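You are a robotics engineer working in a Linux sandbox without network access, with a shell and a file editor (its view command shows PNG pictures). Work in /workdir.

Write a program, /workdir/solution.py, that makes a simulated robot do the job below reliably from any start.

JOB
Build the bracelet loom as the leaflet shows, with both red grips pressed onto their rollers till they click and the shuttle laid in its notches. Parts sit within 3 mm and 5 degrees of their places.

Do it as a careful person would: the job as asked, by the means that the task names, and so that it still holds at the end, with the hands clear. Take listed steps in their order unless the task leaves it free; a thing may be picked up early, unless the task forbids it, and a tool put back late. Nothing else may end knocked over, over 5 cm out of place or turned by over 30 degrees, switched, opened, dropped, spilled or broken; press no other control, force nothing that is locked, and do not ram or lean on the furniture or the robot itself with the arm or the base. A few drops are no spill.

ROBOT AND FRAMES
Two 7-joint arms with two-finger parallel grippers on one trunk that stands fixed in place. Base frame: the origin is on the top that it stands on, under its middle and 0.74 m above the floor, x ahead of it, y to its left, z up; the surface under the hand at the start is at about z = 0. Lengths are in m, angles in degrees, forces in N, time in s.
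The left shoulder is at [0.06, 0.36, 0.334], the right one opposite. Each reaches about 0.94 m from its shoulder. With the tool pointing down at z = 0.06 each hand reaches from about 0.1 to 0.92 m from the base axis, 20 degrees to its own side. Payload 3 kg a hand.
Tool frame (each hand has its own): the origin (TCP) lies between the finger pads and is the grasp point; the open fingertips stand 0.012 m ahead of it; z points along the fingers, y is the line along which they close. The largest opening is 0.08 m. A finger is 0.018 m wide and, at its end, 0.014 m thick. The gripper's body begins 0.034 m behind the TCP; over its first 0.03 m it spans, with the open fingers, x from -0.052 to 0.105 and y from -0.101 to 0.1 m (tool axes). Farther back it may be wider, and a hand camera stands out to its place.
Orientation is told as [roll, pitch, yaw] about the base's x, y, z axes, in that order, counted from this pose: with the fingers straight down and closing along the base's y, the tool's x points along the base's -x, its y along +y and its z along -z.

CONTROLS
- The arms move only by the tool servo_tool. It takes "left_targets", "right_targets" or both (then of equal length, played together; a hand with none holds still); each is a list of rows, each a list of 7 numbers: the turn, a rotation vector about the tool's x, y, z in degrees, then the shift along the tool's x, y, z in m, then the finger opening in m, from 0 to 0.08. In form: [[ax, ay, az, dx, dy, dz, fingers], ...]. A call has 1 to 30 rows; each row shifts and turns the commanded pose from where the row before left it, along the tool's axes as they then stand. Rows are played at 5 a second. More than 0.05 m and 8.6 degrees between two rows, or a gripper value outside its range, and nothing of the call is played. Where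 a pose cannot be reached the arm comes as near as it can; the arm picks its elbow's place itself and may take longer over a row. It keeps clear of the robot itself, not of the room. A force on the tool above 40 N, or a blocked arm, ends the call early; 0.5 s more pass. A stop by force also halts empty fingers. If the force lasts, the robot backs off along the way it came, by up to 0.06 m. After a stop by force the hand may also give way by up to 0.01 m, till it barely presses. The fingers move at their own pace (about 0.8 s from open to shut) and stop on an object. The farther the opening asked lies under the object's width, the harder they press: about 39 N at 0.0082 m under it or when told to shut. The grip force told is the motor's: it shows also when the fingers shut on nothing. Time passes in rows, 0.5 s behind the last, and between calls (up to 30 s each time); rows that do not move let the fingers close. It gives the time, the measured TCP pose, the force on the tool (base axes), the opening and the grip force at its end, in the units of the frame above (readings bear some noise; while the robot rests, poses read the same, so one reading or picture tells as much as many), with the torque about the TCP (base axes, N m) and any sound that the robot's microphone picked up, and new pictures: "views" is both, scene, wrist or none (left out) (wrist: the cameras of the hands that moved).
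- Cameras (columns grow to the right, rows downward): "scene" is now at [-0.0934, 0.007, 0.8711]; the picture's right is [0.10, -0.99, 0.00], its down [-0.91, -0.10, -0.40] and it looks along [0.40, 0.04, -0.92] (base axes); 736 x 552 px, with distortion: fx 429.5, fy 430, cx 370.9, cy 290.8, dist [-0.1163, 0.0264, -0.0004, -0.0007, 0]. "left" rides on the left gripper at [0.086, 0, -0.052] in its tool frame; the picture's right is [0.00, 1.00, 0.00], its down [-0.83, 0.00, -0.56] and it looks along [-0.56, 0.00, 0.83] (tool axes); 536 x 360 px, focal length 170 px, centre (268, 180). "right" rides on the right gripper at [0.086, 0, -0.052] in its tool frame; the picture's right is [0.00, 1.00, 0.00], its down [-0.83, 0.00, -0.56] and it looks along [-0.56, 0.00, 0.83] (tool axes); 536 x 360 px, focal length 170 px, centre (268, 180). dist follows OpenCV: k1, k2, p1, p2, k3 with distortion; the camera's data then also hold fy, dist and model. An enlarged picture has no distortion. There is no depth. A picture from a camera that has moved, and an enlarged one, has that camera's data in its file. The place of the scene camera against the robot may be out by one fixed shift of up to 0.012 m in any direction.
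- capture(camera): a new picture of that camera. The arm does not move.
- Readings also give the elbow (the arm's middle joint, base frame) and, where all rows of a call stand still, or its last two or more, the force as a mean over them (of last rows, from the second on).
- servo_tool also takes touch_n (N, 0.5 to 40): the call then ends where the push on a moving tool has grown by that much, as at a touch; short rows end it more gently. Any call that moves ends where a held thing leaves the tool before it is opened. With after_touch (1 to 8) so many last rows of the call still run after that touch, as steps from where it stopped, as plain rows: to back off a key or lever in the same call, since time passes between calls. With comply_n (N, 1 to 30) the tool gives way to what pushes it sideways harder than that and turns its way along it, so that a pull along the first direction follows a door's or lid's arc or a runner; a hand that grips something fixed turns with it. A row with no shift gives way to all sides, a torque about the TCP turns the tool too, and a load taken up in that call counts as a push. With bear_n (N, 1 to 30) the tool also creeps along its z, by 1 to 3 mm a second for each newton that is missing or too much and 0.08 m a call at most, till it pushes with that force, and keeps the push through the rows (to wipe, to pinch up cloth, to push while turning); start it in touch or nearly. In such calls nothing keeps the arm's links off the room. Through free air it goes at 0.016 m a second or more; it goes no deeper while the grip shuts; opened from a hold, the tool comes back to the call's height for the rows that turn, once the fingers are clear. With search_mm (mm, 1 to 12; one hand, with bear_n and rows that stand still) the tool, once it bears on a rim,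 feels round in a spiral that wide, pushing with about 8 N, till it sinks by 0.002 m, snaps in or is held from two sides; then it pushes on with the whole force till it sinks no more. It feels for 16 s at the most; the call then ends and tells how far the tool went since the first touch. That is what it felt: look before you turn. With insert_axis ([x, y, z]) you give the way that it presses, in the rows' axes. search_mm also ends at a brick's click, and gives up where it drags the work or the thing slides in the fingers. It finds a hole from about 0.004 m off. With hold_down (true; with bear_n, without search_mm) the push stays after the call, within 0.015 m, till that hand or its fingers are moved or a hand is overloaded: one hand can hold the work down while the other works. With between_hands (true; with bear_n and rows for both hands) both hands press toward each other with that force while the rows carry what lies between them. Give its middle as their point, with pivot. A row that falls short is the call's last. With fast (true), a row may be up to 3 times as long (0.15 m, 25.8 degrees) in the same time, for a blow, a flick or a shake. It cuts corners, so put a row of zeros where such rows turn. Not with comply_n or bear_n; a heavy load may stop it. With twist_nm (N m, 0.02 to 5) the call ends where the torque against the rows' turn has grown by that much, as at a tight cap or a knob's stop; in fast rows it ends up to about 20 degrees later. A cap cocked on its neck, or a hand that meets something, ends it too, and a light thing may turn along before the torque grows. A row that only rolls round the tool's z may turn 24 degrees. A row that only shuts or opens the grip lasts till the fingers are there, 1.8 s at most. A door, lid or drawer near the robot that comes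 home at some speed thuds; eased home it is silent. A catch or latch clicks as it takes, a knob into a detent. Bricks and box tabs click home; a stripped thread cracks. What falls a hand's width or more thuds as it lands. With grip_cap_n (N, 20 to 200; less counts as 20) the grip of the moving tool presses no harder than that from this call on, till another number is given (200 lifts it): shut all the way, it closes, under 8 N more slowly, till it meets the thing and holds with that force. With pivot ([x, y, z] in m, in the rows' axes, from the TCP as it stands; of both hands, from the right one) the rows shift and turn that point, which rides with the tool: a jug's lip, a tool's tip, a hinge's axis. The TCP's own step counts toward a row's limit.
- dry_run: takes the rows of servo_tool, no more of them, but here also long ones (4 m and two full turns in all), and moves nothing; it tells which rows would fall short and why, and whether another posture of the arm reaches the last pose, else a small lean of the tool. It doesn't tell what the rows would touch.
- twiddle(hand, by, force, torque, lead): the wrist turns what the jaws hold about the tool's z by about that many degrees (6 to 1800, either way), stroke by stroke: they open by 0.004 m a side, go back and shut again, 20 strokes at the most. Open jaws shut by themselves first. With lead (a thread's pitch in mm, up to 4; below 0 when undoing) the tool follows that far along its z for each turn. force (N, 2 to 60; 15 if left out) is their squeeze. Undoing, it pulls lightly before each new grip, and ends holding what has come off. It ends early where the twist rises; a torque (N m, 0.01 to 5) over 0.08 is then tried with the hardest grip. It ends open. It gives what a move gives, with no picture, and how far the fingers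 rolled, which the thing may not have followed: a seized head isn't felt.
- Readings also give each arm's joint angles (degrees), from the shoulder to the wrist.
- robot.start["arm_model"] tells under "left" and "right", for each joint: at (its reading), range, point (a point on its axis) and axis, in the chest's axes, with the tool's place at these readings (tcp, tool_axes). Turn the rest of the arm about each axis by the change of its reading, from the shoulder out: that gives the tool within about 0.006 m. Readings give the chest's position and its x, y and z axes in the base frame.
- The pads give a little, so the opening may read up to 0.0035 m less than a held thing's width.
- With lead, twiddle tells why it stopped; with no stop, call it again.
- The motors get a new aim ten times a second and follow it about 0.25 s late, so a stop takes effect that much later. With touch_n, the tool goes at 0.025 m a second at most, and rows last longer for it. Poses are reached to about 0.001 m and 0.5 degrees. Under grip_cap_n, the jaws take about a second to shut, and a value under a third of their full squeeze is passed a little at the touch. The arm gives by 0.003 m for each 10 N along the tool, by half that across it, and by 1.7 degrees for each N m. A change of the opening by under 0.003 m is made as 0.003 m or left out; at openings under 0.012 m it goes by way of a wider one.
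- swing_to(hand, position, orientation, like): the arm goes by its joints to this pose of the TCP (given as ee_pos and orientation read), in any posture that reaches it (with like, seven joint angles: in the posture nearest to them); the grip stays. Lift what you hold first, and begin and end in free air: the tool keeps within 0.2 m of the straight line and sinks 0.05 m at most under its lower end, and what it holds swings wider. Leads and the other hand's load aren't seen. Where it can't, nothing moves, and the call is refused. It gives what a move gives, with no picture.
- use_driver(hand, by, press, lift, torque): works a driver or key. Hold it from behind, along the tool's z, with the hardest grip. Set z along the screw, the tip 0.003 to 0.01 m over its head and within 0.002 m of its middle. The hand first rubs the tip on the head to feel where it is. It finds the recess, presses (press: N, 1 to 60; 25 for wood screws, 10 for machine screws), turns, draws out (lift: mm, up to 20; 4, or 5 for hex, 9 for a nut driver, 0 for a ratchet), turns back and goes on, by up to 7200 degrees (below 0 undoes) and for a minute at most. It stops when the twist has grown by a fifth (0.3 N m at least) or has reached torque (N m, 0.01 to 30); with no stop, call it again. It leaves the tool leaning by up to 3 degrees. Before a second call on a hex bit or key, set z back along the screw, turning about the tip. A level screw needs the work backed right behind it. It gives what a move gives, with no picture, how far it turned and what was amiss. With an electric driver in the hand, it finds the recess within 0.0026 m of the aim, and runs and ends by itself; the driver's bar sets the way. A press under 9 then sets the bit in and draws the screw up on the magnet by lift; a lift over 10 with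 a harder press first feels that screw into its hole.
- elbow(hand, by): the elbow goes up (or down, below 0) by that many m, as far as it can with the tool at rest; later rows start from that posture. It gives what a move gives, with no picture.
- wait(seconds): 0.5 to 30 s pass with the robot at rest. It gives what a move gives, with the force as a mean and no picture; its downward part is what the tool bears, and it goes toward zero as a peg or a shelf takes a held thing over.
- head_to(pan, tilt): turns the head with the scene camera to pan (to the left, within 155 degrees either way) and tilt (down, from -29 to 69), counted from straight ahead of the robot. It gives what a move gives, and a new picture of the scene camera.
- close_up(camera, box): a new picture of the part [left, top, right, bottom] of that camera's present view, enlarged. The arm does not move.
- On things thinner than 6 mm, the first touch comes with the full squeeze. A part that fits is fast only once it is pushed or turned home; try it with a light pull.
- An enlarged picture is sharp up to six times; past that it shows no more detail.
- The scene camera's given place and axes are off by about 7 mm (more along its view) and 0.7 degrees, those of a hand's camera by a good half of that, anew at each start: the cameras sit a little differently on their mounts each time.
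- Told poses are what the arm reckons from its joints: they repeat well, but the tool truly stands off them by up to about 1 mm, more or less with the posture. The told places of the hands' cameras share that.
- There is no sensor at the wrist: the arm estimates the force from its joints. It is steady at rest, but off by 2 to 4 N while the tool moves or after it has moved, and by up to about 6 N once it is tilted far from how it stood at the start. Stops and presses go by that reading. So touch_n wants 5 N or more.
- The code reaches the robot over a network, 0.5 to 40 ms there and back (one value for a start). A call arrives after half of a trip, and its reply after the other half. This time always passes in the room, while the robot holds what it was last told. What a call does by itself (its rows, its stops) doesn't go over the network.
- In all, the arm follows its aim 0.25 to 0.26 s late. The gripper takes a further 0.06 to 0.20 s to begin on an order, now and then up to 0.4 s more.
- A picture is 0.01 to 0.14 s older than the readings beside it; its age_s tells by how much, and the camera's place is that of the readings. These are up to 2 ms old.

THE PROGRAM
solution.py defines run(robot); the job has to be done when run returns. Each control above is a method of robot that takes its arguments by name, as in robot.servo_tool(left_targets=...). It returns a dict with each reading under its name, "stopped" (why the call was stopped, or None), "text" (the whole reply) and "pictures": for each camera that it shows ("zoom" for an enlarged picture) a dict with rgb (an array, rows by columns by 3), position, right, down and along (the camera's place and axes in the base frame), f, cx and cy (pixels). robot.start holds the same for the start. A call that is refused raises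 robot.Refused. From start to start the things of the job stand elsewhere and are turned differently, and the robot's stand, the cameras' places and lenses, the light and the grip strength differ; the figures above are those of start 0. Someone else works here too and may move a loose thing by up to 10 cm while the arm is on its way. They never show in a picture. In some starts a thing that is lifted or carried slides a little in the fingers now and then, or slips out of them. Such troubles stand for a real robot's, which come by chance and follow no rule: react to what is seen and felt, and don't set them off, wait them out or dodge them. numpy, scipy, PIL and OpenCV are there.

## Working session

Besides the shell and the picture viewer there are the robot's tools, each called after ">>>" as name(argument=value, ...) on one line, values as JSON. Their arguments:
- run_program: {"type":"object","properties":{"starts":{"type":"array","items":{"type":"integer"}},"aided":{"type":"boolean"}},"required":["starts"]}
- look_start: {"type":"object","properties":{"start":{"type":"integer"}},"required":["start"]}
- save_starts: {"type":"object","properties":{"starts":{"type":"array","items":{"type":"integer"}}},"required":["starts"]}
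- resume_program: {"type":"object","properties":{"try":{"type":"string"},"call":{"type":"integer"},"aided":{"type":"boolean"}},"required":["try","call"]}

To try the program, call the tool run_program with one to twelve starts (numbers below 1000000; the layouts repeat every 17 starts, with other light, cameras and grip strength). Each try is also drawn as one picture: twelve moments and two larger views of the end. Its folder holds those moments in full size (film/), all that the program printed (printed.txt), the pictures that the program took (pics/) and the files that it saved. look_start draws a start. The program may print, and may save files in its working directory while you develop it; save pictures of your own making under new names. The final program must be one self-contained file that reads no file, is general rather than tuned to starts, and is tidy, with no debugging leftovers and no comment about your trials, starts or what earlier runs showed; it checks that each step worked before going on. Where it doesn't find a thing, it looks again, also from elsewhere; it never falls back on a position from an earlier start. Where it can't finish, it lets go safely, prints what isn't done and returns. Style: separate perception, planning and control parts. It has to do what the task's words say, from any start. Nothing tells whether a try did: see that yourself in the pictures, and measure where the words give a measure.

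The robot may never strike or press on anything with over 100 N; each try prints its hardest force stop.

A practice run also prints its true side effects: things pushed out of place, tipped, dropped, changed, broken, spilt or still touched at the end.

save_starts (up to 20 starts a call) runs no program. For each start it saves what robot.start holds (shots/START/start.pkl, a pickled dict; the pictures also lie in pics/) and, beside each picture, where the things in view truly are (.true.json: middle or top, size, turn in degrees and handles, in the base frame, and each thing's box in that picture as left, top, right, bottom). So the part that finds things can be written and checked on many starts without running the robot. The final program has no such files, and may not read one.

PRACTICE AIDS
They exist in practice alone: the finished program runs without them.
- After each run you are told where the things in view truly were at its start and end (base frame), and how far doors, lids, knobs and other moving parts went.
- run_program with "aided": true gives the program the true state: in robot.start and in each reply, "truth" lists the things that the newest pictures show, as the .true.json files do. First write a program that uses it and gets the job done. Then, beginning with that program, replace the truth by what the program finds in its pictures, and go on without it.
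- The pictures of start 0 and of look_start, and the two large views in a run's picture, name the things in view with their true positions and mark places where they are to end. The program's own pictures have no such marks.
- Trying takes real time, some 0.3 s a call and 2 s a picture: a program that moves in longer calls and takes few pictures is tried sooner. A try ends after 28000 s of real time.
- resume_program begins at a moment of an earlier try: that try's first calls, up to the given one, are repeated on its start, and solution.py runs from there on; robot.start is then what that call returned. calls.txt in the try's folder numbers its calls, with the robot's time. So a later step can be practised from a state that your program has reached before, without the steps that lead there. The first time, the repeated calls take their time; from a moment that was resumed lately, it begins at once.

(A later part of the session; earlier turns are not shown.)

```bash
cd /workdir && cat dev/p1_*.py dev/p2b*.py
```

```text
# ======================================================================================
# Models: the kit, the loom that the leaflet shows, and the robot
# ======================================================================================

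BASE_TOP = 22
SIDE_Y = 45
SIDE_TOP = 56
TENON_X, TENON_DEPTH = 80, 12
AXLE_RADIUS, AXLE_TIP, AXLE_TAIL = 5, 68, -53
# The cuts in a side's upper edge, in millimetres: middle, width and height of the floor.
ROLLER_CUTS = ((-105, 11, 30), (105, 11, 30))
COMB_CUTS = ((-65, 7, 44), (65, 7, 44))
HEDDLE_CUT = (-18, 9, 38)
SHUTTLE_CUT = (25, 25.5, 49)


def base_shape():
    inner, outer, half = SIDE_Y - 6.1, SIDE_Y + 6.1, 15.1
    heights = (9, BASE_TOP)
    pieces = [box((-140, 140), (-66, 66), (0, 9))]
    pieces += [box((-140, 140), ys, heights)
               for ys in ((-66, -outer), (-inner, inner), (outer, 66))]
    pieces += [box(xs, ys, heights) for ys in ((-outer, -inner), (inner, outer)) for xs in (
        (-140, -TENON_X - half), (half - TENON_X, TENON_X - half), (TENON_X + half, 140))]
    shape = Shape([(piece, "brown") for piece in pieces])
    on_outside = (np.abs(shape.edge_points[:, :2]) > shape.high[:2] - MM).any(axis=1)
    shape.bevel = 2.3 * MM * on_outside
    return shape


def side_shape():
    cuts = sorted([*ROLLER_CUTS, *COMB_CUTS, HEDDLE_CUT, SHUTTLE_CUT])
    walls = [-130, *(x + sign * width / 2 for x, width, _ in cuts for sign in (-1, 1)), 130]
    pieces = [box((-130, 130), (-6, 6), (0, 30))]
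    pieces += [box((x - width / 2, x + width / 2), (-6, 6), (30, floor))
               for x, width, floor in cuts if floor > 30]
    for left, right in zip(walls[::2], walls[1::2]):
        a, b = (4 if abs(wall) == 130 else 1.3 for wall in (left, right))
        pieces.append(plate([(left, 30), (right, 30), (left, SIDE_TOP - a), (left + a, SIDE_TOP),
                             (right - b, SIDE_TOP), (right, SIDE_TOP - b)], 12))
    for x in (-TENON_X, TENON_X):
        pieces.append(plate([(x + sign * half, z) for sign in (-1, 1)
                             for half, z in ((15, 0), (15, -9), (13.5, -TENON_DEPTH))], 12))
    return Shape([(piece, "wood") for piece in pieces], bevel=0.5 * MM)


def roller_shape():
    drum = lathe([(-38, 12), (-36, 14), (36, 14), (38, 12)], 8, phase=0.5)
    long_end = lathe([(38, AXLE_RADIUS), (AXLE_TIP - 2, AXLE_RADIUS), (AXLE_TIP, 3.6)], 16)
    short_end = lathe([(AXLE_TAIL, AXLE_RADIUS), (-38, AXLE_RADIUS)], 16)
    return Shape([(drum, "wood"), (long_end, "steel"), (short_end, "steel")])


def grip_shape():
    """The bore opens toward +x; the origin lies in the middle of the ribbed ring."""
    core = lathe([(-14, 12), (-11, 15), (7, 15)], 24)
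    rib = np.vstack([box((-7, 7), (-3.4, 3.4), (14.5,)), box((-7, 7), (-0.8, 0.8), (16.7,))])
    ribs = [apply(turn("x", angle), rib) for angle in range(0, 360, 30)]
    cap = lathe([(-14.1, 12), (-14, 12)], 24)
    # The bore's rim tells the two ends apart, so its edge counts threefold.
    bore_rims = [(lathe([(7, AXLE_RADIUS), (7.1, AXLE_RADIUS)], 16), "any")] * 3
    return Shape([(piece, "red") for piece in [core, cap, *ribs]] + bore_rims)


def comb_shape():
    pieces = [box((-62, 62), (-3, 3), (8, 28)), box((-35, 35), (-3, 3), (28, 32)),
              plate([(s * x, z) for s in (-1, 1) for x, z in ((38.4, 8), (38.4, 1.5), (37, 0))], 6)]
    hook = ((51.6, 8), (51.6, 3), (54.5, 0), (58.5, 0), (62, 3.5), (62, 8))
    pieces += [plate([(sign * x, z) for x, z in hook], 6) for sign in (-1, 1)]
    return Shape([(piece, "teal") for piece in pieces], bevel=0.3 * MM)


def heddle_shape():
    pieces = [box((-37, 37), (-4, 4), (0, 72)), box((-60, -37), (-4, 4), (30, 52)),
              box((37, 60), (-4, 4), (30, 52))]
    return Shape([(piece, "white") for piece in pieces], bevel=0.5 * MM)


def shuttle_shape():
    prong = ((31, 0), (65, 0), (75, 7), (75, 12), (31, 12))
    pieces = [(np.array([(sx * x, sy * y, z) for x, y in prong for z in (-2.5, 2.5)]) * MM, "wood")
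              for sx in (-1, 1) for sy in (-1, 1)]
    yarn = lathe([(-31, 12.5), (31, 12.5)], 16) * (1, 1, 8.6 / 12.5)
    return Shape(pieces + [(yarn, "pink")])


def leaflet_shape():
    """A propped-up board with a white margin; the origin is the middle of its foot."""
    margin = [box((-210, 210), (0, 2), zs) for zs in ((0, 8), (289, 297))]
    margin += [box(xs, (0, 2), (8, 289)) for xs in ((-210, -202), (202, 210))]
    pieces = [(piece, "white") for piece in margin] + [(box((-202, 202), (0, 2), (8, 289)), "any")]
    prop = np.vstack([box((-205, 205), (5, 135), (0,)), box((-205, 205), (135,), (255,))])
    board = [(apply(turn("x", -27), piece), colour) for piece, colour in pieces]
    return Shape(board + [(prop, "any")])


@dataclass
class Pinch:
    """A way to hold a part: the tool's pose on it, the width there and how much it is disliked."""
    pose: np.ndarray
    width: float
    cost: float


def pinches(xs, zs, width, roll=0, y=0):
    """Pinches on a grid in millimetres; the first x and the first z are the best."""
    return [Pinch(shift(x * MM, y * MM, z * MM) @ turn("x", roll), width * MM,
                  abs(x) / 25 + min(2, abs(z - zs[0]) / 8)) for x in xs for z in zs]


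def edge_pinches(xs, z, width, thickness):
    """Pinches from edge to edge, for a plate that lies on either face."""
    return [pinch for sign in (-1, 1)
            for pinch in pinches(xs, (z,), width, roll=90, y=sign * (15 - thickness / 2))]


@dataclass(eq=False)
class Kind:
    """A kind of part, with the turns that leave it alike, its ways to lie and to be held."""
    name: str
    shape: Shape
    colour: str
    twins: list
    lies: list
    pinches: list = field(default_factory=list)
    rest: Shape = None
    tilts: tuple = (0, 15, 30, 45, 60, 75)
    stand_backs: tuple = (0,)
    bearing_share: float = 0.0


def turns(axis, count):
    return [turn(axis, 360 * k / count) for k in range(count)]


def lying(height, axis="x", degrees=0):
    return shift(z=height * MM) @ turn(axis, degrees)


LEAFLET = Kind("leaflet", leaflet_shape(), "white", turns("z", 1), [lying(0)])
BASE = Kind("base", base_shape(), "brown", turns("z", 2), [lying(0)])
SIDE = Kind("side", side_shape(), "wood", turns("z", 1),
            [lying(18), lying(6, "x", 90), lying(6, "x", -90)],
            pinches((0, -42, 49, -85, 85), (36, 46, 16), 12)
            + edge_pinches((0, -42, 49, -119, 119), 28, 56, 12),
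            rest=Shape([(box((-107, 107), (-23, 23), (-18, -12)), "steel"),
                        (box((-107, 107), (-13, 13), (-12, 10)), "steel")]))
ROLLER = Kind("roller", roller_shape(), "wood", turns("x", 8), [lying(13)],
              pinches((0, -14, 14, -27, 27), (2.5,), 26))
GRIP = Kind("grip", grip_shape(), "red", turns("x", 12),
            [lying(16.4), lying(7, "y", 90), lying(14, "y", -90)],
            pinches((-10, -7, -3, 3), (0,), 33), tilts=(0, 15, 35, 45, 55, 75), stand_backs=(0, 6))
COMB = Kind("comb", comb_shape(), "teal", turns("z", 2), [lying(6), lying(3, "x", 90)],
            pinches((0, -24, 24), (28, 33, 38.3, 4), 6) + pinches((-52, 52), (20,), 6)
            + edge_pinches((0, -24, 24), 16, 32, 6) + edge_pinches((-55, 55), 14, 28, 6),
            rest=Shape([(box((-35, 35), (-25, 25), (-6, 0)), "steel"),
                        (box((-35, 35), (-9, 9), (0, 12)), "steel")]))
HEDDLE = Kind("heddle", heddle_shape(), "white", turns("z", 2), [lying(6), lying(4, "x", 90)],
              pinches((0, -24, 24), (66, 6), 8) + pinches((-50, 50), (41,), 8)
              + edge_pinches((-50, 50), 41, 22, 8), rest=COMB.rest)
SHUTTLE = Kind("shuttle", shuttle_shape(), "pink",
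               [a @ b for a in turns("z", 2) for b in turns("x", 2)], [lying(8.6)],
               pinches((0, -20, 20, -45, 45, -62, 62), (7, 10), 25), bearing_share=0.65)
KIT = ((SHUTTLE, 1), (SIDE, 2), (ROLLER, 2), (GRIP, 2), (COMB, 2), (HEDDLE, 1))
UNSURVEYED = Shape([(box((0, 700), (-800, 800), (0, 80)), "any")])


@dataclass(eq=False)
class Seat:
    """A part's place in the loom's frame, and the stroke over which it slides in."""
    name: str
    kind: Kind
    pose: np.ndarray
    depth: float
    direction: tuple = (0, 0, -1)

    def way_in(self, loom):
        return loom[:3, :3] @ self.direction

    def entry(self, loom):
        """The level shift from the seat to where the part is brought down."""
        return tuple(-(self.depth + 0.012) * self.way_in(loom) * LEVEL)


def across(cut, height):
    """A pose across the loom, over a cut's floor; x points to the loom's front, which is -y."""
    x, _, floor = cut
    return shift(x * MM, 0, (BASE_TOP + floor + height) * MM) @ turn("z", -90)


ENDS = ("left", "right")
GRIP_ON_ROLLER = shift(x=60.5 * MM) @ turn("z", 180)
SEATS = [
    *(Seat(f"{name} side", SIDE, shift(0, y * MM, BASE_TOP * MM), TENON_DEPTH * MM)
      for name, y in (("back", SIDE_Y), ("front", -SIDE_Y))),
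    *(Seat(f"{end} roller", ROLLER, across(cut, AXLE_RADIUS), 34 * MM)
      for end, cut in zip(ENDS, ROLLER_CUTS)),
    *(Seat(f"{end} grip", GRIP, across(cut, AXLE_RADIUS) @ GRIP_ON_ROLLER, 15 * MM, (0, 1, 0))
      for end, cut in zip(ENDS, ROLLER_CUTS)),
    *(Seat(f"{end} comb", COMB, across(cut, -8), 20 * MM) for end, cut in zip(ENDS, COMB_CUTS)),
    Seat("heddle", HEDDLE, across(HEDDLE_CUT, -30), 48 * MM),
    Seat("shuttle", SHUTTLE, across(SHUTTLE_CUT, 2.5), 7 * MM)]


def seats_of(kind):
    return [seat for seat in SEATS if seat.kind is kind]


def seats_before(seat):
    return SEATS[:SEATS.index(seat)]


class Part(Body):
    """A part of the kit: loose on the table, held in a hand, or seated in the loom."""

    def __init__(self, kind, local, parent=None):
        super().__init__(kind.shape, local, parent)
        self.kind, self.seat, self.clicked = kind, None, False
        self.last_agreement = 0.8
        self.play = ON_AXLE if kind in (ROLLER, GRIP) else IN_SEAT
        self.slip = ROLLED_IN_HAND if kind is SHUTTLE else SLID_IN_HAND

    def awaits_click(self):
        return self.kind is GRIP and not self.clicked

    def rests(self):
        """The rest that the part is in: a plate can only stand on its edge if one holds it."""
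        stands = self.kind.rest and np.allclose(self.local[2], self.kind.lies[0][2], atol=3 * MM)
        return [Body(self.kind.rest, self.local, self.parent)] if stands else []


def levelled(pose):
    return shift(*pose[:2, 3]) @ turn("z", heading(pose[:3, 0]))


def half_turned(shape, pose):
    """The pose turned end for end about the upright through the shape's middle."""
    middle = shift(*apply(pose, shape.middle))
    return middle @ turn("z", 180) @ inverse(middle) @ pose


def nearest_twin(kind, pose, other):
    """Of the poses in which a part looks as it does at pose, the one that is nearest to other."""
    return min((pose @ twin for twin in kind.twins), key=lambda twin: separation(twin, other)[1])


def mismatch(kind, pose, other):
    return separation(nearest_twin(kind, pose, other), other)


def displacement(shape, a, b):
    """How far any corner of a shape moves from one pose to another."""
    return np.linalg.norm(apply(a - b, shape.corners), axis=1).max()


def nearest_lie(kind, pose):
    """Of the poses in which a part lies right on the table, the one that is nearest to a pose."""
    lies = [lie @ twin for lie in kind.lies for twin in kind.twins]
    flats = [levelled(pose @ inverse(lie)) @ lie for lie in lies]
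    return min(flats, key=lambda flat: displacement(kind.shape, flat, pose))


def distinct(kind, poses, count):
    """The first few poses that differ clearly from all before them."""
    chosen = []
    for pose in poses:
        if len(chosen) < count and all(mismatch(kind, pose, other)[1] > 25 for other in chosen):
            chosen.append(pose)
    return chosen


def touches(part, bodies, margin=3 * MM):
    return gap([(part.shape, part.pose())], [(body.shape, body.pose()) for body in bodies]) < margin


def uppermost(parts):
    """Those loose parts that no other one leans on; one that is askew leans on what it touches."""
    askew = [part for part in parts
             if not np.allclose(part.local, nearest_lie(part.kind, part.local), atol=MM)]
    return [part for part in parts if part in askew or not touches(part, askew)]


def sits_in(seat, pose):
    """True if a pose in the loom's frame is in a seat; a grip need only be on its axle."""
    miss = to_twist(inverse(seat.pose) @ nearest_twin(seat.kind, pose, seat.pose))
    angle = np.degrees(np.linalg.norm(miss[4 if seat.kind in (ROLLER, GRIP) else 3:]))
    if seat.kind is GRIP:
        return abs(miss[0]) < seat.depth and np.linalg.norm(miss[1:3]) < 5 * MM and angle < 25
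    return np.linalg.norm(miss[:3]) < 2.7 * MM and angle < 4.5


class World:
    """What is known about the things on the table, and where a hand has got stuck."""

    def __init__(self):
        self.base = None
        self.parts, self.rests, self.furniture, self.snags = [], [], [], []
        self.holds = {hand: Correction(hand) for hand in HANDS}
        self.widths, self.clicked_seats = {}, set()

    def bodies(self, *without):
        everything = [self.base, *self.parts, *self.rests, *self.furniture]
        return [body for body in everything if body and body not in without]

    def solids(self, *without):
        """Shapes and poses of the bodies that are not in a hand."""
        return [(body.shape, body.pose()) for body in self.bodies(*map(self.held, HANDS), *without)]

    def loose(self, kind=None):
        return [part for part in self.parts if part.parent is None and kind in (None, part.kind)]

    def fallen_on_loom(self):
        return [part for part in self.loose() if touches(part, [self.base, *self.seated()], 2 * MM)]

    def seated(self, kind=None):
        return [part for part in self.parts if part.seat and kind in (None, part.kind)]

    def unclicked(self):
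        return [grip for grip in self.seated(GRIP) if not grip.clicked]

    def held(self, hand):
        return next((part for part in self.parts if part.parent is self.holds[hand]), None)

    def missing(self):
        return [kind for kind, count in KIT
                for _ in range(count - sum(part.kind is kind for part in self.parts))]

    def open_seats(self):
        return [seat for seat in SEATS if all(part.seat is not seat for part in self.parts)]

    def due_seats(self):
        seats = self.open_seats()
        return [seat for seat in seats if seat.kind is seats[0].kind]

    def in_hand(self, hand):
        """The pose of the held part in the tool's frame."""
        return self.holds[hand].local @ self.held(hand).local

    def grasp(self, hand):
        return Pinch(inverse(self.in_hand(hand)), self.widths[hand], 0)

    def add(self, kind, pose):
        part = Part(kind, pose)
        self.parts.append(part)
        self.rests += part.rests()
        self.lay(part, pose)

    def forget(self, part):
        self.parts.remove(part)

    def grab(self, hand, part, in_hand, width):
        self.holds[hand].local, self.widths[hand] = IDENTITY, width
        part.parent, part.local, part.seat = self.holds[hand], in_hand, None

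    def lay(self, part, pose):
        """Notes where a part has come to rest, which may be one of the open seats."""
        part.parent, part.local, part.seat = None, pose, None
        local = inverse(self.base.local) @ pose
        for seat in self.open_seats():
            if seat.kind is part.kind and sits_in(seat, local):
                short = min(0, (inverse(seat.pose) @ local)[0, 3]) if part.awaits_click() else 0
                part.parent, part.local, part.seat = self.base, seat.pose @ shift(x=short), seat
        part.clicked &= part.seat is not None

    def fit_loom(self, views, reaches=FINE, without=None):
        """Fits the loom to the first view and the other views to that; returns the agreement."""
        bodies = [self.base, *(part for part in self.seated() if part is not without)]
        self.base.local = levelled(self.base.local)
        spreads = {self.base: ON_TABLE} | {view.play: CAMERA_PLAY for view in views[1:]}
        fit(views, bodies, spreads, self.bodies(), reaches)
        return agreement(views, bodies, self.bodies())

    def _track(self, views, part, frame, steady, astray):
        """Fits a part as if it had stayed put and, unless that does well, as if it had moved.

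        Returns the agreement, and whether a move explains the pictures clearly better.
        """
        start, trials = frame.expected(), []
        for spread, reaches in ((steady, FINE), (astray, FINE), (astray, COARSE + FINE)):
            frame.local = start
            fit(views, [part], {frame: spread}, self.bodies(), reaches)
            score, has_moved = agreement(views, [part], self.bodies()), spread is astray
            trials.append((score - has_moved * (0.36 - 0.3 * score), score, has_moved, frame.local))
            if score > 0.85:
                break
        log("track", part.kind.name, *[(round(float(t[1]), 2), tw(inverse(start) @ t[3])) for t in trials])
        _, score, has_moved, frame.local = best_of(trials)
        return score, has_moved

    def fit_held(self, views, hand):
        """Fits how a part sits in a hand, where it may have slid; returns the agreement."""
        part = self.held(hand)
        score, has_slid = self._track(views, part, self.holds[hand], FIRM_IN_HAND, part.slip)
        if has_slid:
            log("SLID")
            self.grab(hand, part, self.in_hand(hand), self.widths[hand])
        return score

    def fit_seated(self, views, part):
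        """The agreement and the fitted pose of a part that should be in its seat."""
        self.fit_loom(views, without=part)
        seated = part.local
        score, _ = self._track(views, part, part, part.play, FREE)
        pose, part.local = part.pose(), seated
        return score, pose

    def looks_disturbed(self, view, part):
        """True if the scene camera bears a seated part out much less than it did last time."""
        seated, before = part.local, part.last_agreement
        fit([view], [part], {part: part.play}, self.bodies(), FINE[1:])
        part.last_agreement = agreement([view], [part], self.bodies())
        part.local = seated
        return part.last_agreement < before - 0.2


def find_leaflet(view):
    """The leaflet, which stands at the far side of the table and faces the robot."""
    search = ColourSearch(view, LEAFLET, [])
    places = np.array(list(itertools.product((0.5, 0.6), np.linspace(-0.3, 0.3, 5), [0.13])))
    hits = [search.best_turn(pixel, 35, IDENTITY, (-98, -90, -82))
            for pixel in view.project(places)]
    boards = [Body(LEAFLET.shape, pose) for _, pose in hits]
    for board in boards:
        fit([view], [board], {board: (20, 20, 6, 0.5, 0.5, 5)}, reaches=COARSE + FINE[:1])
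    return max(boards, key=lambda board: agreement([view], [board]))


def try_lying(view, kind, pose, others):
    """How well a part that lies about at a pose fits a view, and its fitted pose."""
    footing, eye = Frame(shift(*pose[:2, 3])), view.pose()[:3, 3]
    part = Part(kind, inverse(footing.local) @ pose, footing)
    others = others + part.rests()
    depth_error = 6 * np.linalg.norm(pose[:3, 3] - eye) ** 2
    fit([view], [part], {footing: (10, 10, 0.3 + depth_error, 0.05, 0.05, 5)}, others)
    sight = part.pose()[:3, 3] - eye
    place = levelled(moved(footing.local, -sight * footing.local[2, 3] / sight[2]))
    return agreement([view], [part], others), place @ part.local


def identify(view, kind, place, slack, others):
    """Score and pose of the best fit of a part that lies on the table near a place."""
    search, scale, pixel = ColourSearch(view, kind, others), view.scale(place), view.project(place)
    hits = [search.best_turn(pixel, int(slack * scale) + 2, lie) for lie in kind.lies]
    poses = [pose for score, pose in hits if score > best_of(hits)[0] - 0.2]
    poses += [search.slide(half_turned(kind.shape, pose), int(0.02 * scale))[1]
              for pose in poses if mismatch(kind, pose, half_turned(kind.shape, pose))[1] > 1]
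    return best_of(try_lying(view, kind, pose, others) for pose in poses)


def locate(views, kind, place, world):
    """Score and pose of the best fit of a part that lies anyhow near a place."""
    search = StraySearch(views, kind.shape, place, world.bodies())
    middle, near_views = shift(*kind.shape.middle), views[:4]

    def trial(pose, spread=FREE):
        footing = Frame(shift(*(pose @ middle)[:3, 3]))
        part = Part(kind, inverse(footing.local) @ pose, footing)
        others = world.bodies() + Part(kind, pose).rests()
        fit(near_views, [part], {footing: spread}, others, COARSE[2:] + FINE)
        colour_score = search.scores(part.pose()[None])[0]
        return agreement(near_views, [part], others) * colour_score, part.pose()

    guesses = distinct(kind, search.candidates(), 6)
    likeliest = apply(guesses[0], kind.shape.middle)
    _, usual = identify(views[0], kind, likeliest, 0.03, world.bodies(*world.rests))
    score, best = best_of(map(trial, [usual, *guesses]))
    for angles in ((180,), (-14, 14), (180,), (-7, 7)):
        variants = [best @ middle @ turn(axis, angle) @ inverse(middle)
                    for axis in "xyz" for angle in angles]
        score, best = best_of([(score, best), *map(trial, variants)])
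    flats = usual, nearest_lie(kind, best)
    flat_score, flat = best_of(trial(pose, RIGHT_ON_TABLE) for pose in flats)
    change = displacement(kind.shape, nearest_twin(kind, flat, best), best)
    log("locate", kind.name, f"free {score:.2f} flat {flat_score:.2f} {change:.4f}")
    if flat_score > score - 0.05 - 0.2 * ramp(change, 6 * MM, 3 * MM):
        return max(score, flat_score), nearest_lie(kind, flat)
    return score, best
```

```bash
cd /workdir && grep -n -B3 -A8 "REFUSED" runs/041_start102/log.txt | cut -c1-330; echo ----; grep -H "REFUSED" runs/0[34]*/log.txt | cut -c1-330; echo; cat runs/0[34]*/log.txt | grep -o "dq[0-9]*" | sort | uniq -c | sort -k2.3n
```

```text
663-  #501 view 167 right
664-track grip (0.96, array([ 0.55, -0.96, -0.51, -0.  ,  0.03,  0.  ]))
665-deliver grip right (6.9, 'lean', 35, 'stage')
666:  #502 swing_to REFUSED swing_to was refused: it found no way there; nothing moved
667-  #503 t785.6 servo_tool right 30  [0.3652, -0.3415, 0.0916] [8.5, -35.7, 164.7] F [-1.1, 2.2, 1.7] M [-0.42, -0.06, 0.16] g 0.0321   
668-  #504 t786.5 servo_tool right 2  [0.3657, -0.3406, 0.0911] [0.2, -35.1, 179.9] F [1.2, 1.6, 1.4] M [-0.31, -0.01, 0.28] g 0.0321   
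669-  #506 view 168 right
670-track grip (0.94, array([ 0.03, -0.93,  0.15,  0.01, -0.01, -0.01]))
671-  #507 t788.5 servo_tool right 2  [0.3665, -0.3406, 0.0361] [0.2, -35.1, 179.9] F [-0.3, 0.4, 2.2] M [-0.18, -0.14, 0.15] g 0.0321   
672-  #508 t789.6 servo_tool right 3  [0.3661, -0.3406, 0.0288] [0.2, -35.1, 179.8] F [-0.8, 1.6, 3.4] M [-0.21, -0.18, 0.31] g 0.0321   
673-  #509 t792.4 servo_tool right 16 {'touch_n': 7} [0.3668, -0.3412, 0.021] [0.2, -35.1, 179.8] F [0.0, 1.5, 4.1] M [-0.23, -0.11, 0.15] g 0.0321  STOP stopped in row 11 (right hand): touch 
674-put [ 0.29  0.27  0.01 -0.08 -0.01  0.15]
--
1055-deliver shuttle left (2.0, 'lean', 0, '')
1056-  #794 t1187.2 servo_tool right 2  [0.4187, -0.4359, 0.4137] [0.1, 0.1, 32.8] F [0.7, -1.4, 1.9] M [0.08, 0.3, 0.05] g 0.0796   
1057-  #795 t1189.6 swing_to left 0  [0.3239, 0.0149, 0.274] [-11.3, 3.8, -149.3] F [-0.9, -1.4, -2.1] M [0.08, -0.07, -0.18] g 0.0226 dq0  
1058:  #796 swing_to REFUSED swing_to was refused: it found no way there; nothing moved
1059-  #797 t1194.5 servo_tool left 22  [0.2864, 0.0214, 0.1943] [-6.9, -19.7, 136.1] F [0.4, -2.0, -2.8] M [0.29, 0.11, -0.23] g 0.0226   
1060-  #798 t1196.3 swing_to left 0  [0.2882, 0.0353, 0.1218] [-4.4, -11.9, 105.9] F [0.0, 0.5, 0.1] M [-0.09, 0.11, -0.22] g 0.0223 dq36 STOP stopped (left hand): the force on the tool passed its limit at 42 N (the readings are from after the stop); the commanded pose is now the measured one {'stops so far': '1, the hardest at 
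1061-SETBACK the left arm was stopped: stopped (left hand): the force on the tool passed its limit at 42 N (the readings are from after the stop); the commanded pose is now the measured one 
1062-  #799 wait {'stops so far': '1, the hardest at 42 N'}
1063-  #800 t1199.3 servo_tool left 2 {'touch_n': 14} [0.2877, 0.0362, 0.1606] [-4.4, -11.8, 106.0] F [0.2, -2.8, -2.8] M [0.39, 0.09, -0.1] g 0.0223   {'stops so far': '1, the hardest at 42 N'}
1064-  #801 t1203.7 swing_to left 0  [0.4191, 0.4364, 0.4134] [0.3, 0.0, -33.1] F [-1.4, -2.9, -1.4] M [0.31, -0.21, -0.17] g 0.0223 dq1  {'stops so far': '1, the hardest at 42 N'}
1065-  #802 view 255 scene
1066-scene loom [0.83] [ 1.16  0.1  -1.11 -0.01 -0.02  0.02]
----
runs/032_start15/log.txt:  #518 swing_to REFUSED swing_to was refused: it found no way there; nothing moved
runs/032_start15/log.txt:  #570 swing_to REFUSED swing_to was refused: it found no way there; nothing moved
runs/032_start15/log.txt:  #572 swing_to REFUSED swing_to was refused: it found no way there; nothing moved
runs/037_start34/log.txt:  #405 swing_to REFUSED swing_to was refused: it found no way there; nothing moved
runs/037_start38/log.txt:  #204 swing_to REFUSED swing_to was refused: it found no way there; nothing moved
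runs/037_start38/log.txt:  #292 swing_to REFUSED swing_to was refused: it found no way there; nothing moved
runs/037_start43/log.txt:  #339 swing_to REFUSED swing_to was refused: it found no way there; nothing moved
runs/037_start43/log.txt:  #603 swing_to REFUSED swing_to was refused: it found no way there; nothing moved
runs/037_start43/log.txt:  #621 swing_to REFUSED swing_to was refused: it found no way there; nothing moved
runs/037_start43/log.txt:  #638 swing_to REFUSED swing_to was refused: it found no way there; nothing moved
runs/037_start46/log.txt:  #558 swing_to REFUSED swing_to was refused: it found no way there; nothing moved
runs/040_start60/log.txt:  #74 swing_to REFUSED swing_to was refused: it found no way there; nothing moved
runs/041_start102/log.txt:  #502 swing_to REFUSED swing_to was refused: it found no way there; nothing moved
runs/041_start102/log.txt:  #796 swing_to REFUSED swing_to was refused: it found no way there; nothing moved
runs/041_start106/log.txt:  #536 swing_to REFUSED swing_to was refused: it found no way there; nothing moved
runs/041_start106/log.txt:  #585 swing_to REFUSED swing_to was refused: it found no way there; nothing moved
runs/041_start108/log.txt:  #355 swing_to REFUSED swing_to was refused: it found no way there; nothing moved

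      1 dq117
      1 dq12
      1 dq13
      1 dq14
      1 dq27
      1 dq36
      1 dq60
      3 dq10
      3 dq11
      3 dq16
     10 dq8
     10 dq9
     11 dq7
     27 dq6
     49 dq5
     98 dq4
    226 dq3
    459 dq2
    489 dq0
   1434 dq1
```

```bash
cd /workdir && grep -H -B3 -A1 -E "dq(117|60|27|16|14|13|12)\b" runs/0[34]*/log.txt | cut -c1-230; echo; grep -H -A3 "REFUSED" runs/0[34]*/log.txt | cut -c1-170 | sed 's/log.txt//'
```

```text
runs/034_start34/log.txt-track comb (0.55, array([ 0.05, -0.34,  0.26, -0.04,  0.01,  0.46])) (0.96, array([  0.35,  -0.64,   8.76,  -0.03, -18.67,   0.38]))
runs/034_start34/log.txt-SLID
runs/034_start34/log.txt-deliver comb right None
runs/034_start34/log.txt:  #193 t255.8 swing_to right 0  [0.3183, -0.1695, 0.1145] [0.0, 15.0, 102.2] F [0.3, 0.8, -2.1] M [-0.01, -0.07, -0.2] g 0.0 dq60 STOP stopped (right hand): the held thing left the tool; the commanded pose
runs/034_start34/log.txt-SETBACK the right arm was stopped: stopped (right hand): the held thing left the tool; the commanded pose is now the measured one
--
runs/034_start42/log.txt-track comb (0.98, array([ 0.7 ,  0.13, -0.3 , -0.02, -0.3 , -0.15]))
runs/034_start42/log.txt-deliver comb right (6.9, 'lean', None, '')
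runs/034_start42/log.txt-  #344 t526.0 servo_tool left 2  [0.4186, 0.4363, 0.4131] [0.0, -0.1, -33.1] F [-0.5, 1.5, 0.5] M [-0.22, -0.03, 0.1] g 0.0259   
runs/034_start42/log.txt:  #345 t528.5 swing_to right 0  [0.3619, -0.0848, 0.2016] [-1.4, 47.4, -36.8] F [2.4, 1.1, -0.8] M [0.02, -0.02, 0.22] g 0.0269 dq16  
runs/034_start42/log.txt-  #346 t530.5 swing_to right 0  [0.2984, -0.029, 0.2049] [62.3, 36.1, 27.4] F [3.9, 1.3, 0.2] M [0.09, -0.02, 0.39] g 0.0269 dq3  
--
runs/035_start35/log.txt-  #489 t722.9 servo_tool right 2  [0.1565, 0.1043, 0.0155] [0.1, -0.2, -86.3] F [-0.5, 0.7, -0.1] M [-0.02, 0.08, 0.0] g 0.0237   
runs/035_start35/log.txt-  #490 t724.2 servo_tool right 1 {'touch_n': 14} [0.1565, 0.1038, 0.0355] [0.1, -0.2, -86.4] F [-1.0, 0.6, -2.2] M [0.13, 0.02, -0.03] g 0.0237   
runs/035_start35/log.txt-  #491 t725.8 servo_tool right 5  [0.1563, 0.1036, 0.0855] [0.1, -0.2, -86.4] F [-0.6, 0.4, -1.8] M [-0.05, -0.01, -0.09] g 0.0237   
runs/035_start35/log.txt:  #492 t728.2 swing_to right 0  [0.1664, 0.1096, 0.1061] [0.4, 0.0, -143.9] F [-0.6, -0.3, -1.5] M [-0.02, 0.0, 0.14] g 0.0 dq117 STOP stopped (right hand): the held thing left the tool; the commanded pose
runs/035_start35/log.txt-SETBACK the right arm was stopped: stopped (right hand): the held thing left the tool; the commanded pose is now the measured one
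--
runs/035_start39/log.txt-  #18 view 5 right
runs/035_start39/log.txt-  #19 t32.6 swing_to right 0  [0.3883, 0.0155, 0.1846] [-0.2, 0.0, 120.0] F [0.3, -0.6, -0.2] M [0.08, -0.07, 0.01] g 0.0799 dq3  
runs/035_start39/log.txt-  #21 view 6 right
runs/035_start39/log.txt:  #22 t36.2 swing_to right 0  [0.4182, -0.0803, 0.1844] [0.1, -0.2, 30.0] F [-1.5, 1.1, 0.3] M [-0.17, -0.3, 0.01] g 0.0799 dq12  
runs/035_start39/log.txt-  #24 view 7 right
--
runs/037_start46/log.txt-track roller (0.88, array([-0.13, -0.62,  0.25, -0.  , -0.1 , -0.03]))
runs/037_start46/log.txt-deliver roller right (0.1, 'lean', 0, '')
runs/037_start46/log.txt-  #353 t574.8 swing_to right 0  [0.3212, -0.5605, 0.1252] [0.0, 0.0, 151.8] F [0.8, -0.4, -2.5] M [0.04, 0.01, -0.1] g 0.0252 dq1  
runs/037_start46/log.txt:  #354 t578.5 swing_to right 0  [0.3364, -0.0772, 0.13] [0.0, 0.4, 113.0] F [1.0, -0.8, -1.4] M [0.07, -0.08, -0.17] g 0.0252 dq16  
runs/037_start46/log.txt-  #355 t580.8 swing_to left 0  [0.3763, 0.085, 0.2442] [-0.1, -35.0, -104.7] F [0.3, -0.4, 1.0] M [0.3, -0.08, -0.07] g 0.0799 dq0  
--
runs/041_start102/log.txt-  #354 view 126 left
runs/041_start102/log.txt-track grip (0.91, array([-0.47, -0.42, -1.13,  0.01, -0.12, -0.  ]))
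runs/041_start102/log.txt-deliver grip left (10.0, 'lean', 30, 'stage')
runs/041_start102/log.txt:  #355 t558.6 swing_to left 0  [0.4552, 0.2857, 0.2568] [0.0, 14.9, -11.1] F [-2.4, -0.7, -2.6] M [0.11, -0.26, -0.08] g 0.0 dq27 STOP stopped (left hand): the held thing left the tool; the commanded pose
runs/041_start102/log.txt-SETBACK the left arm was stopped: stopped (left hand): the held thing left the tool; the commanded pose is now the measured one 
--
runs/041_start102/log.txt-track grip (0.79, array([-0.07, -0.95,  0.13,  0.  ,  0.06, -0.01])) (0.79, array([-0.07, -0.93,  0.13, -0.  ,  0.33, -0.01])) (0.37, array([12.03, -1.  , -1.27, -0.  , -8.89, -0.02]))
runs/041_start102/log.txt-deliver grip right (18.3, 'lean', 15, 'stage')
runs/041_start102/log.txt-  #463 t718.1 swing_to right 0  [0.4557, -0.1563, 0.1879] [-3.8, 2.0, 65.2] F [0.0, 0.6, 1.0] M [-0.09, 0.02, 0.06] g 0.0325 dq3  
runs/041_start102/log.txt:  #464 t722.0 swing_to right 0  [0.3597, -0.341, 0.0887] [0.4, -15.0, 164.7] F [0.4, 2.1, 2.9] M [-0.24, 0.1, 0.14] g 0.0325 dq13  
runs/041_start102/log.txt-  #466 view 158 right
--
runs/041_start106/log.txt-CHECKPOINT 708 cpu 264
runs/041_start106/log.txt-  #709 t1007.2 swing_to left 0  [0.2661, -0.1177, 0.2243] [-0.1, 0.0, 179.6] F [0.0, 1.3, 2.0] M [-0.02, -0.17, 0.04] g 0.0794 dq2  
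runs/041_start106/log.txt-  #711 view 223 left
runs/041_start106/log.txt:  #712 t1011.9 swing_to left 0  [0.233, -0.0984, 0.2248] [0.3, 0.0, -59.9] F [1.6, 0.5, 1.7] M [0.08, 0.07, -0.06] g 0.0794 dq16  
runs/041_start106/log.txt-  #714 view 224 left
--
runs/041_start107/log.txt-  #576 t805.4 swing_to left 0  [0.4186, 0.4367, 0.4133] [-0.1, -0.3, -32.8] F [-0.1, 0.1, -1.6] M [-0.12, 0.0, 0.0] g 0.0796 dq1  
runs/041_start107/log.txt-  #577 t808.1 swing_to right 0  [0.3941, 0.0364, 0.2243] [0.0, 0.0, -179.8] F [-0.3, -1.0, 2.2] M [0.11, 0.05, 0.01] g 0.0314 dq3  
runs/041_start107/log.txt-  #579 view 200 right
runs/041_start107/log.txt:  #580 t813.4 swing_to right 0  [0.3525, 0.0245, 0.2243] [0.1, -0.3, 29.9] F [0.6, 1.3, 1.4] M [-0.04, 0.13, 0.06] g 0.0314 dq14  
runs/041_start107/log.txt-  #582 view 201 right

runs/032_start15/:  #518 swing_to REFUSED swing_to was refused: it found no way there; nothing moved
runs/032_start15/-  #519 t717.3 servo_tool right 17  [0.3599, -0.4401, 0.1608] [0.0, 0.3, 89.7] F [-0.7, -0.1, -0.6] M [0.09, 0.04, 0.15] g 0.0075   
runs/032_start15/-  #520 t724.0 servo_tool right 30 {'touch_n': 7} [0.3608, -0.4404, 0.0736] [0.1, 0.2, 90.1] F [-0.4, -1.4, -0.4] M [-0.06, 0.03, 0.11] g 0.0075  
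runs/032_start15/-  #521 t725.7 servo_tool right 2  [0.3603, -0.4403, 0.0738] [0.0, 0.2, 90.1] F [0.1, -0.5, 0.0] M [-0.13, 0.09, 0.14] g 0.0797   
--
runs/032_start15/:  #570 swing_to REFUSED swing_to was refused: it found no way there; nothing moved
runs/032_start15/-  #571 t810.1 servo_tool left 16  [0.3944, 0.1331, 0.4132] [-22.8, -20.7, -106.3] F [-1.4, 0.4, -1.3] M [-0.18, 0.02, -0.05] g 0.0054   
runs/032_start15/:  #572 swing_to REFUSED swing_to was refused: it found no way there; nothing moved
runs/032_start15/-  #573 t815.7 servo_tool left 25  [0.4178, 0.4364, 0.414] [0.2, 0.1, -33.0] F [-0.2, 0.3, -0.3] M [-0.13, 0.01, -0.01] g 0.0054   
runs/032_start15/-  #574 t817.9 swing_to right 0  [0.4182, -0.4369, 0.4141] [0.1, -0.1, 33.1] F [0.7, 0.2, 0.0] M [-0.27, 0.06, 0.17] g 0.0469 dq0  
runs/032_start15/-  #575 view 23 scene
--
runs/037_start34/:  #405 swing_to REFUSED swing_to was refused: it found no way there; nothing moved
runs/037_start34/-  #406 t644.5 servo_tool left 30  [0.3622, 0.0507, 0.1706] [-55.2, 20.6, -16.1] F [0.7, -1.9, -1.9] M [0.16, -0.43, 0.15] g 0.0319   
runs/037_start34/-  #407 t648.6 servo_tool left 18  [0.3751, 0.143, 0.1306] [0.0, 54.8, 86.4] F [1.0, -2.1, -2.3] M [-0.06, -0.59, 0.08] g 0.0319   
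runs/037_start34/-  #408 t651.2 swing_to right 0  [0.4859, 0.0895, 0.2464] [0.1, -20.2, 165.1] F [-0.1, 0.0, -0.3] M [0.15, -0.16, -0.09] g 0.0798 dq0  
--
runs/037_start38/:  #204 swing_to REFUSED swing_to was refused: it found no way there; nothing moved
runs/037_start38/-  #205 t344.0 servo_tool right 6  [0.3866, -0.4199, 0.1249] [0.2, -0.1, 175.1] F [0.4, 1.5, 2.6] M [-0.16, -0.02, 0.09] g 0.048   
runs/037_start38/-  #206 t345.2 swing_to right 0  [0.3873, -0.4194, 0.086] [-0.1, -0.2, 175.1] F [0.0, 1.3, 2.8] M [-0.25, 0.02, -0.17] g 0.048 dq2  
runs/037_start38/-  #208 view 79 right
--
runs/037_start38/:  #292 swing_to REFUSED swing_to was refused: it found no way there; nothing moved
runs/037_start38/-  #293 t494.7 servo_tool right 28  [0.3972, -0.3899, 0.2897] [35.6, 22.5, -64.8] F [1.9, 1.3, 0.9] M [-0.01, 0.39, -0.07] g 0.0253   
runs/037_start38/-  #294 t497.8 swing_to right 0  [0.3399, -0.0163, 0.1301] [-0.1, 15.0, 133.3] F [-0.5, 0.9, 2.6] M [0.1, -0.19, -0.05] g 0.0253 dq1  
runs/037_start38/-  #295 t499.8 swing_to left 0  [0.4354, 0.207, 0.3864] [-14.5, 0.6, -110.6] F [-2.5, -0.3, 0.5] M [0.13, -0.17, -0.25] g 0.0797 dq1  
--
runs/037_start43/:  #339 swing_to REFUSED swing_to was refused: it found no way there; nothing moved
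runs/037_start43/-  #340 t521.2 servo_tool right 17  [0.3803, -0.3388, 0.3239] [12.3, -12.8, 75.3] F [0.6, -0.6, 1.6] M [0.15, 0.06, 0.06] g 0.08   {'right hand ou
runs/037_start43/-SETBACK the right hand was stopped: out of reach
runs/037_start43/-  #342 t522.9 servo_tool left 3 {'touch_n': 14} [0.279, -0.3278, 0.0852] [0.1, 0.0, -56.1] F [0.8, -1.8, -3.2] M [0.11, 0.22, 0.08] g 0.0255   {'
--
runs/037_start43/:  #603 swing_to REFUSED swing_to was refused: it found no way there; nothing moved
runs/037_start43/-  #604 t934.8 servo_tool right 20  [0.1703, -0.3097, 0.0922] [1.0, 54.3, 34.3] F [0.4, 0.5, -1.9] M [-0.17, 0.2, 0.14] g 0.0553   {'right hand ou
runs/037_start43/-  #606 view 184 right
runs/037_start43/-confirm grip 0.81 [ 0.    0.64 -0.08  1.15  0.    0.  ]
--
runs/037_start43/:  #621 swing_to REFUSED swing_to was refused: it found no way there; nothing moved
runs/037_start43/-  #622 t960.8 servo_tool right 20  [0.1706, -0.3095, 0.0926] [1.1, 54.2, 33.7] F [-2.3, 1.7, 1.0] M [-0.04, -0.11, 0.34] g 0.0553   {'right hand 
runs/037_start43/-  #624 view 188 right
runs/037_start43/-confirm grip 0.79 [ 0.    0.   -0.16 -0.05 -0.   -0.  ]
--
runs/037_start43/:  #638 swing_to REFUSED swing_to was refused: it found no way there; nothing moved
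runs/037_start43/-  #639 t984.3 servo_tool right 20  [0.1703, -0.3096, 0.0931] [1.0, 54.0, 33.3] F [0.0, 2.0, 0.9] M [0.02, 0.01, 0.19] g 0.0553   {'right hand out
runs/037_start43/-  #641 view 192 right
runs/037_start43/-confirm grip 0.81 [ 0.   -0.13 -0.26 -0.47 -0.   -0.  ]
--
runs/037_start46/:  #558 swing_to REFUSED swing_to was refused: it found no way there; nothing moved
runs/037_start46/-  #559 t875.7 servo_tool right 30  [0.4072, -0.2446, 0.0918] [3.7, -35.3, 127.0] F [-0.2, 0.7, -1.8] M [-0.22, 0.23, -0.2] g 0.0319   
runs/037_start46/-  #560 t876.4 servo_tool right 1  [0.4076, -0.2481, 0.0914] [0.1, -34.9, 134.8] F [-0.7, -0.6, -2.0] M [0.0, 0.21, -0.17] g 0.0319   
runs/037_start46/-  #562 view 175 right
--
runs/040_start60/:  #74 swing_to REFUSED swing_to was refused: it found no way there; nothing moved
runs/040_start60/-  #75 t134.2 servo_tool right 18  [0.1648, -0.3009, 0.108] [-0.2, 54.5, 29.9] F [-1.6, -3.3, -1.5] M [0.11, 0.17, -0.15] g 0.0   
runs/040_start60/-  #76 t135.1 servo_tool right 2  [0.1654, -0.301, 0.0587] [-0.1, 54.7, 30.0] F [-1.3, -0.8, -2.4] M [0.0, 0.28, 0.0] g 0.0   
runs/040_start60/-  #77 t138.6 servo_tool right 17 {'touch_n': 7} [0.1645, -0.301, 0.0354] [0.0, 54.6, 30.0] F [-0.3, -3.3, 0.4] M [0.11, 0.13, -0.19] g 0.0  STOP 
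--
runs/041_start102/:  #502 swing_to REFUSED swing_to was refused: it found no way there; nothing moved
runs/041_start102/-  #503 t785.6 servo_tool right 30  [0.3652, -0.3415, 0.0916] [8.5, -35.7, 164.7] F [-1.1, 2.2, 1.7] M [-0.42, -0.06, 0.16] g 0.0321   
runs/041_start102/-  #504 t786.5 servo_tool right 2  [0.3657, -0.3406, 0.0911] [0.2, -35.1, 179.9] F [1.2, 1.6, 1.4] M [-0.31, -0.01, 0.28] g 0.0321   
runs/041_start102/-  #506 view 168 right
--
runs/041_start102/:  #796 swing_to REFUSED swing_to was refused: it found no way there; nothing moved
runs/041_start102/-  #797 t1194.5 servo_tool left 22  [0.2864, 0.0214, 0.1943] [-6.9, -19.7, 136.1] F [0.4, -2.0, -2.8] M [0.29, 0.11, -0.23] g 0.0226   
runs/041_start102/-  #798 t1196.3 swing_to left 0  [0.2882, 0.0353, 0.1218] [-4.4, -11.9, 105.9] F [0.0, 0.5, 0.1] M [-0.09, 0.11, -0.22] g 0.0223 dq36 STOP stoppe
runs/041_start102/-SETBACK the left arm was stopped: stopped (left hand): the force on the tool passed its limit at 42 N (the readings are from after the stop); th
--
runs/041_start106/:  #536 swing_to REFUSED swing_to was refused: it found no way there; nothing moved
runs/041_start106/-  #537 t770.1 servo_tool right 21  [0.4216, -0.354, 0.3562] [10.6, -3.1, 74.1] F [-0.8, -1.5, 1.6] M [0.1, -0.09, 0.01] g 0.0802   {'right hand 
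runs/041_start106/-SETBACK the right hand was stopped: out of reach 
runs/041_start106/-  #539 t771.8 servo_tool left 2 {'touch_n': 14} [0.3306, -0.3106, 0.1143] [-0.2, -0.1, -96.4] F [0.7, 1.4, 0.4] M [-0.11, 0.01, -0.06] g 0.0053 
--
runs/041_start106/:  #585 swing_to REFUSED swing_to was refused: it found no way there; nothing moved
runs/041_start106/-  #586 t837.3 servo_tool right 30  [0.4301, -0.3674, 0.3738] [7.3, 0.8, 66.9] F [0.1, -1.5, 0.8] M [0.12, 0.0, 0.06] g 0.0802   {'right hand out
runs/041_start106/-SETBACK the right hand was stopped: out of reach 
runs/041_start106/-  #588 t839.0 servo_tool left 2 {'touch_n': 14} [0.3828, -0.2931, 0.1153] [0.2, -0.1, -96.6] F [0.2, 0.0, 0.2] M [0.12, -0.1, -0.19] g 0.0053   
--
runs/041_start108/:  #355 swing_to REFUSED swing_to was refused: it found no way there; nothing moved
runs/041_start108/-  #356 t531.6 servo_tool right 30  [0.2355, 0.0848, 0.1372] [26.3, -46.7, -143.3] F [0.2, -0.3, -0.1] M [0.15, -0.09, -0.06] g 0.0321   
runs/041_start108/-  #357 t534.1 servo_tool right 8  [0.22, 0.1258, 0.1309] [0.2, -45.0, -101.7] F [-2.0, -1.1, 0.3] M [0.07, -0.23, 0.1] g 0.0321   
runs/041_start108/-  #359 view 128 right
```

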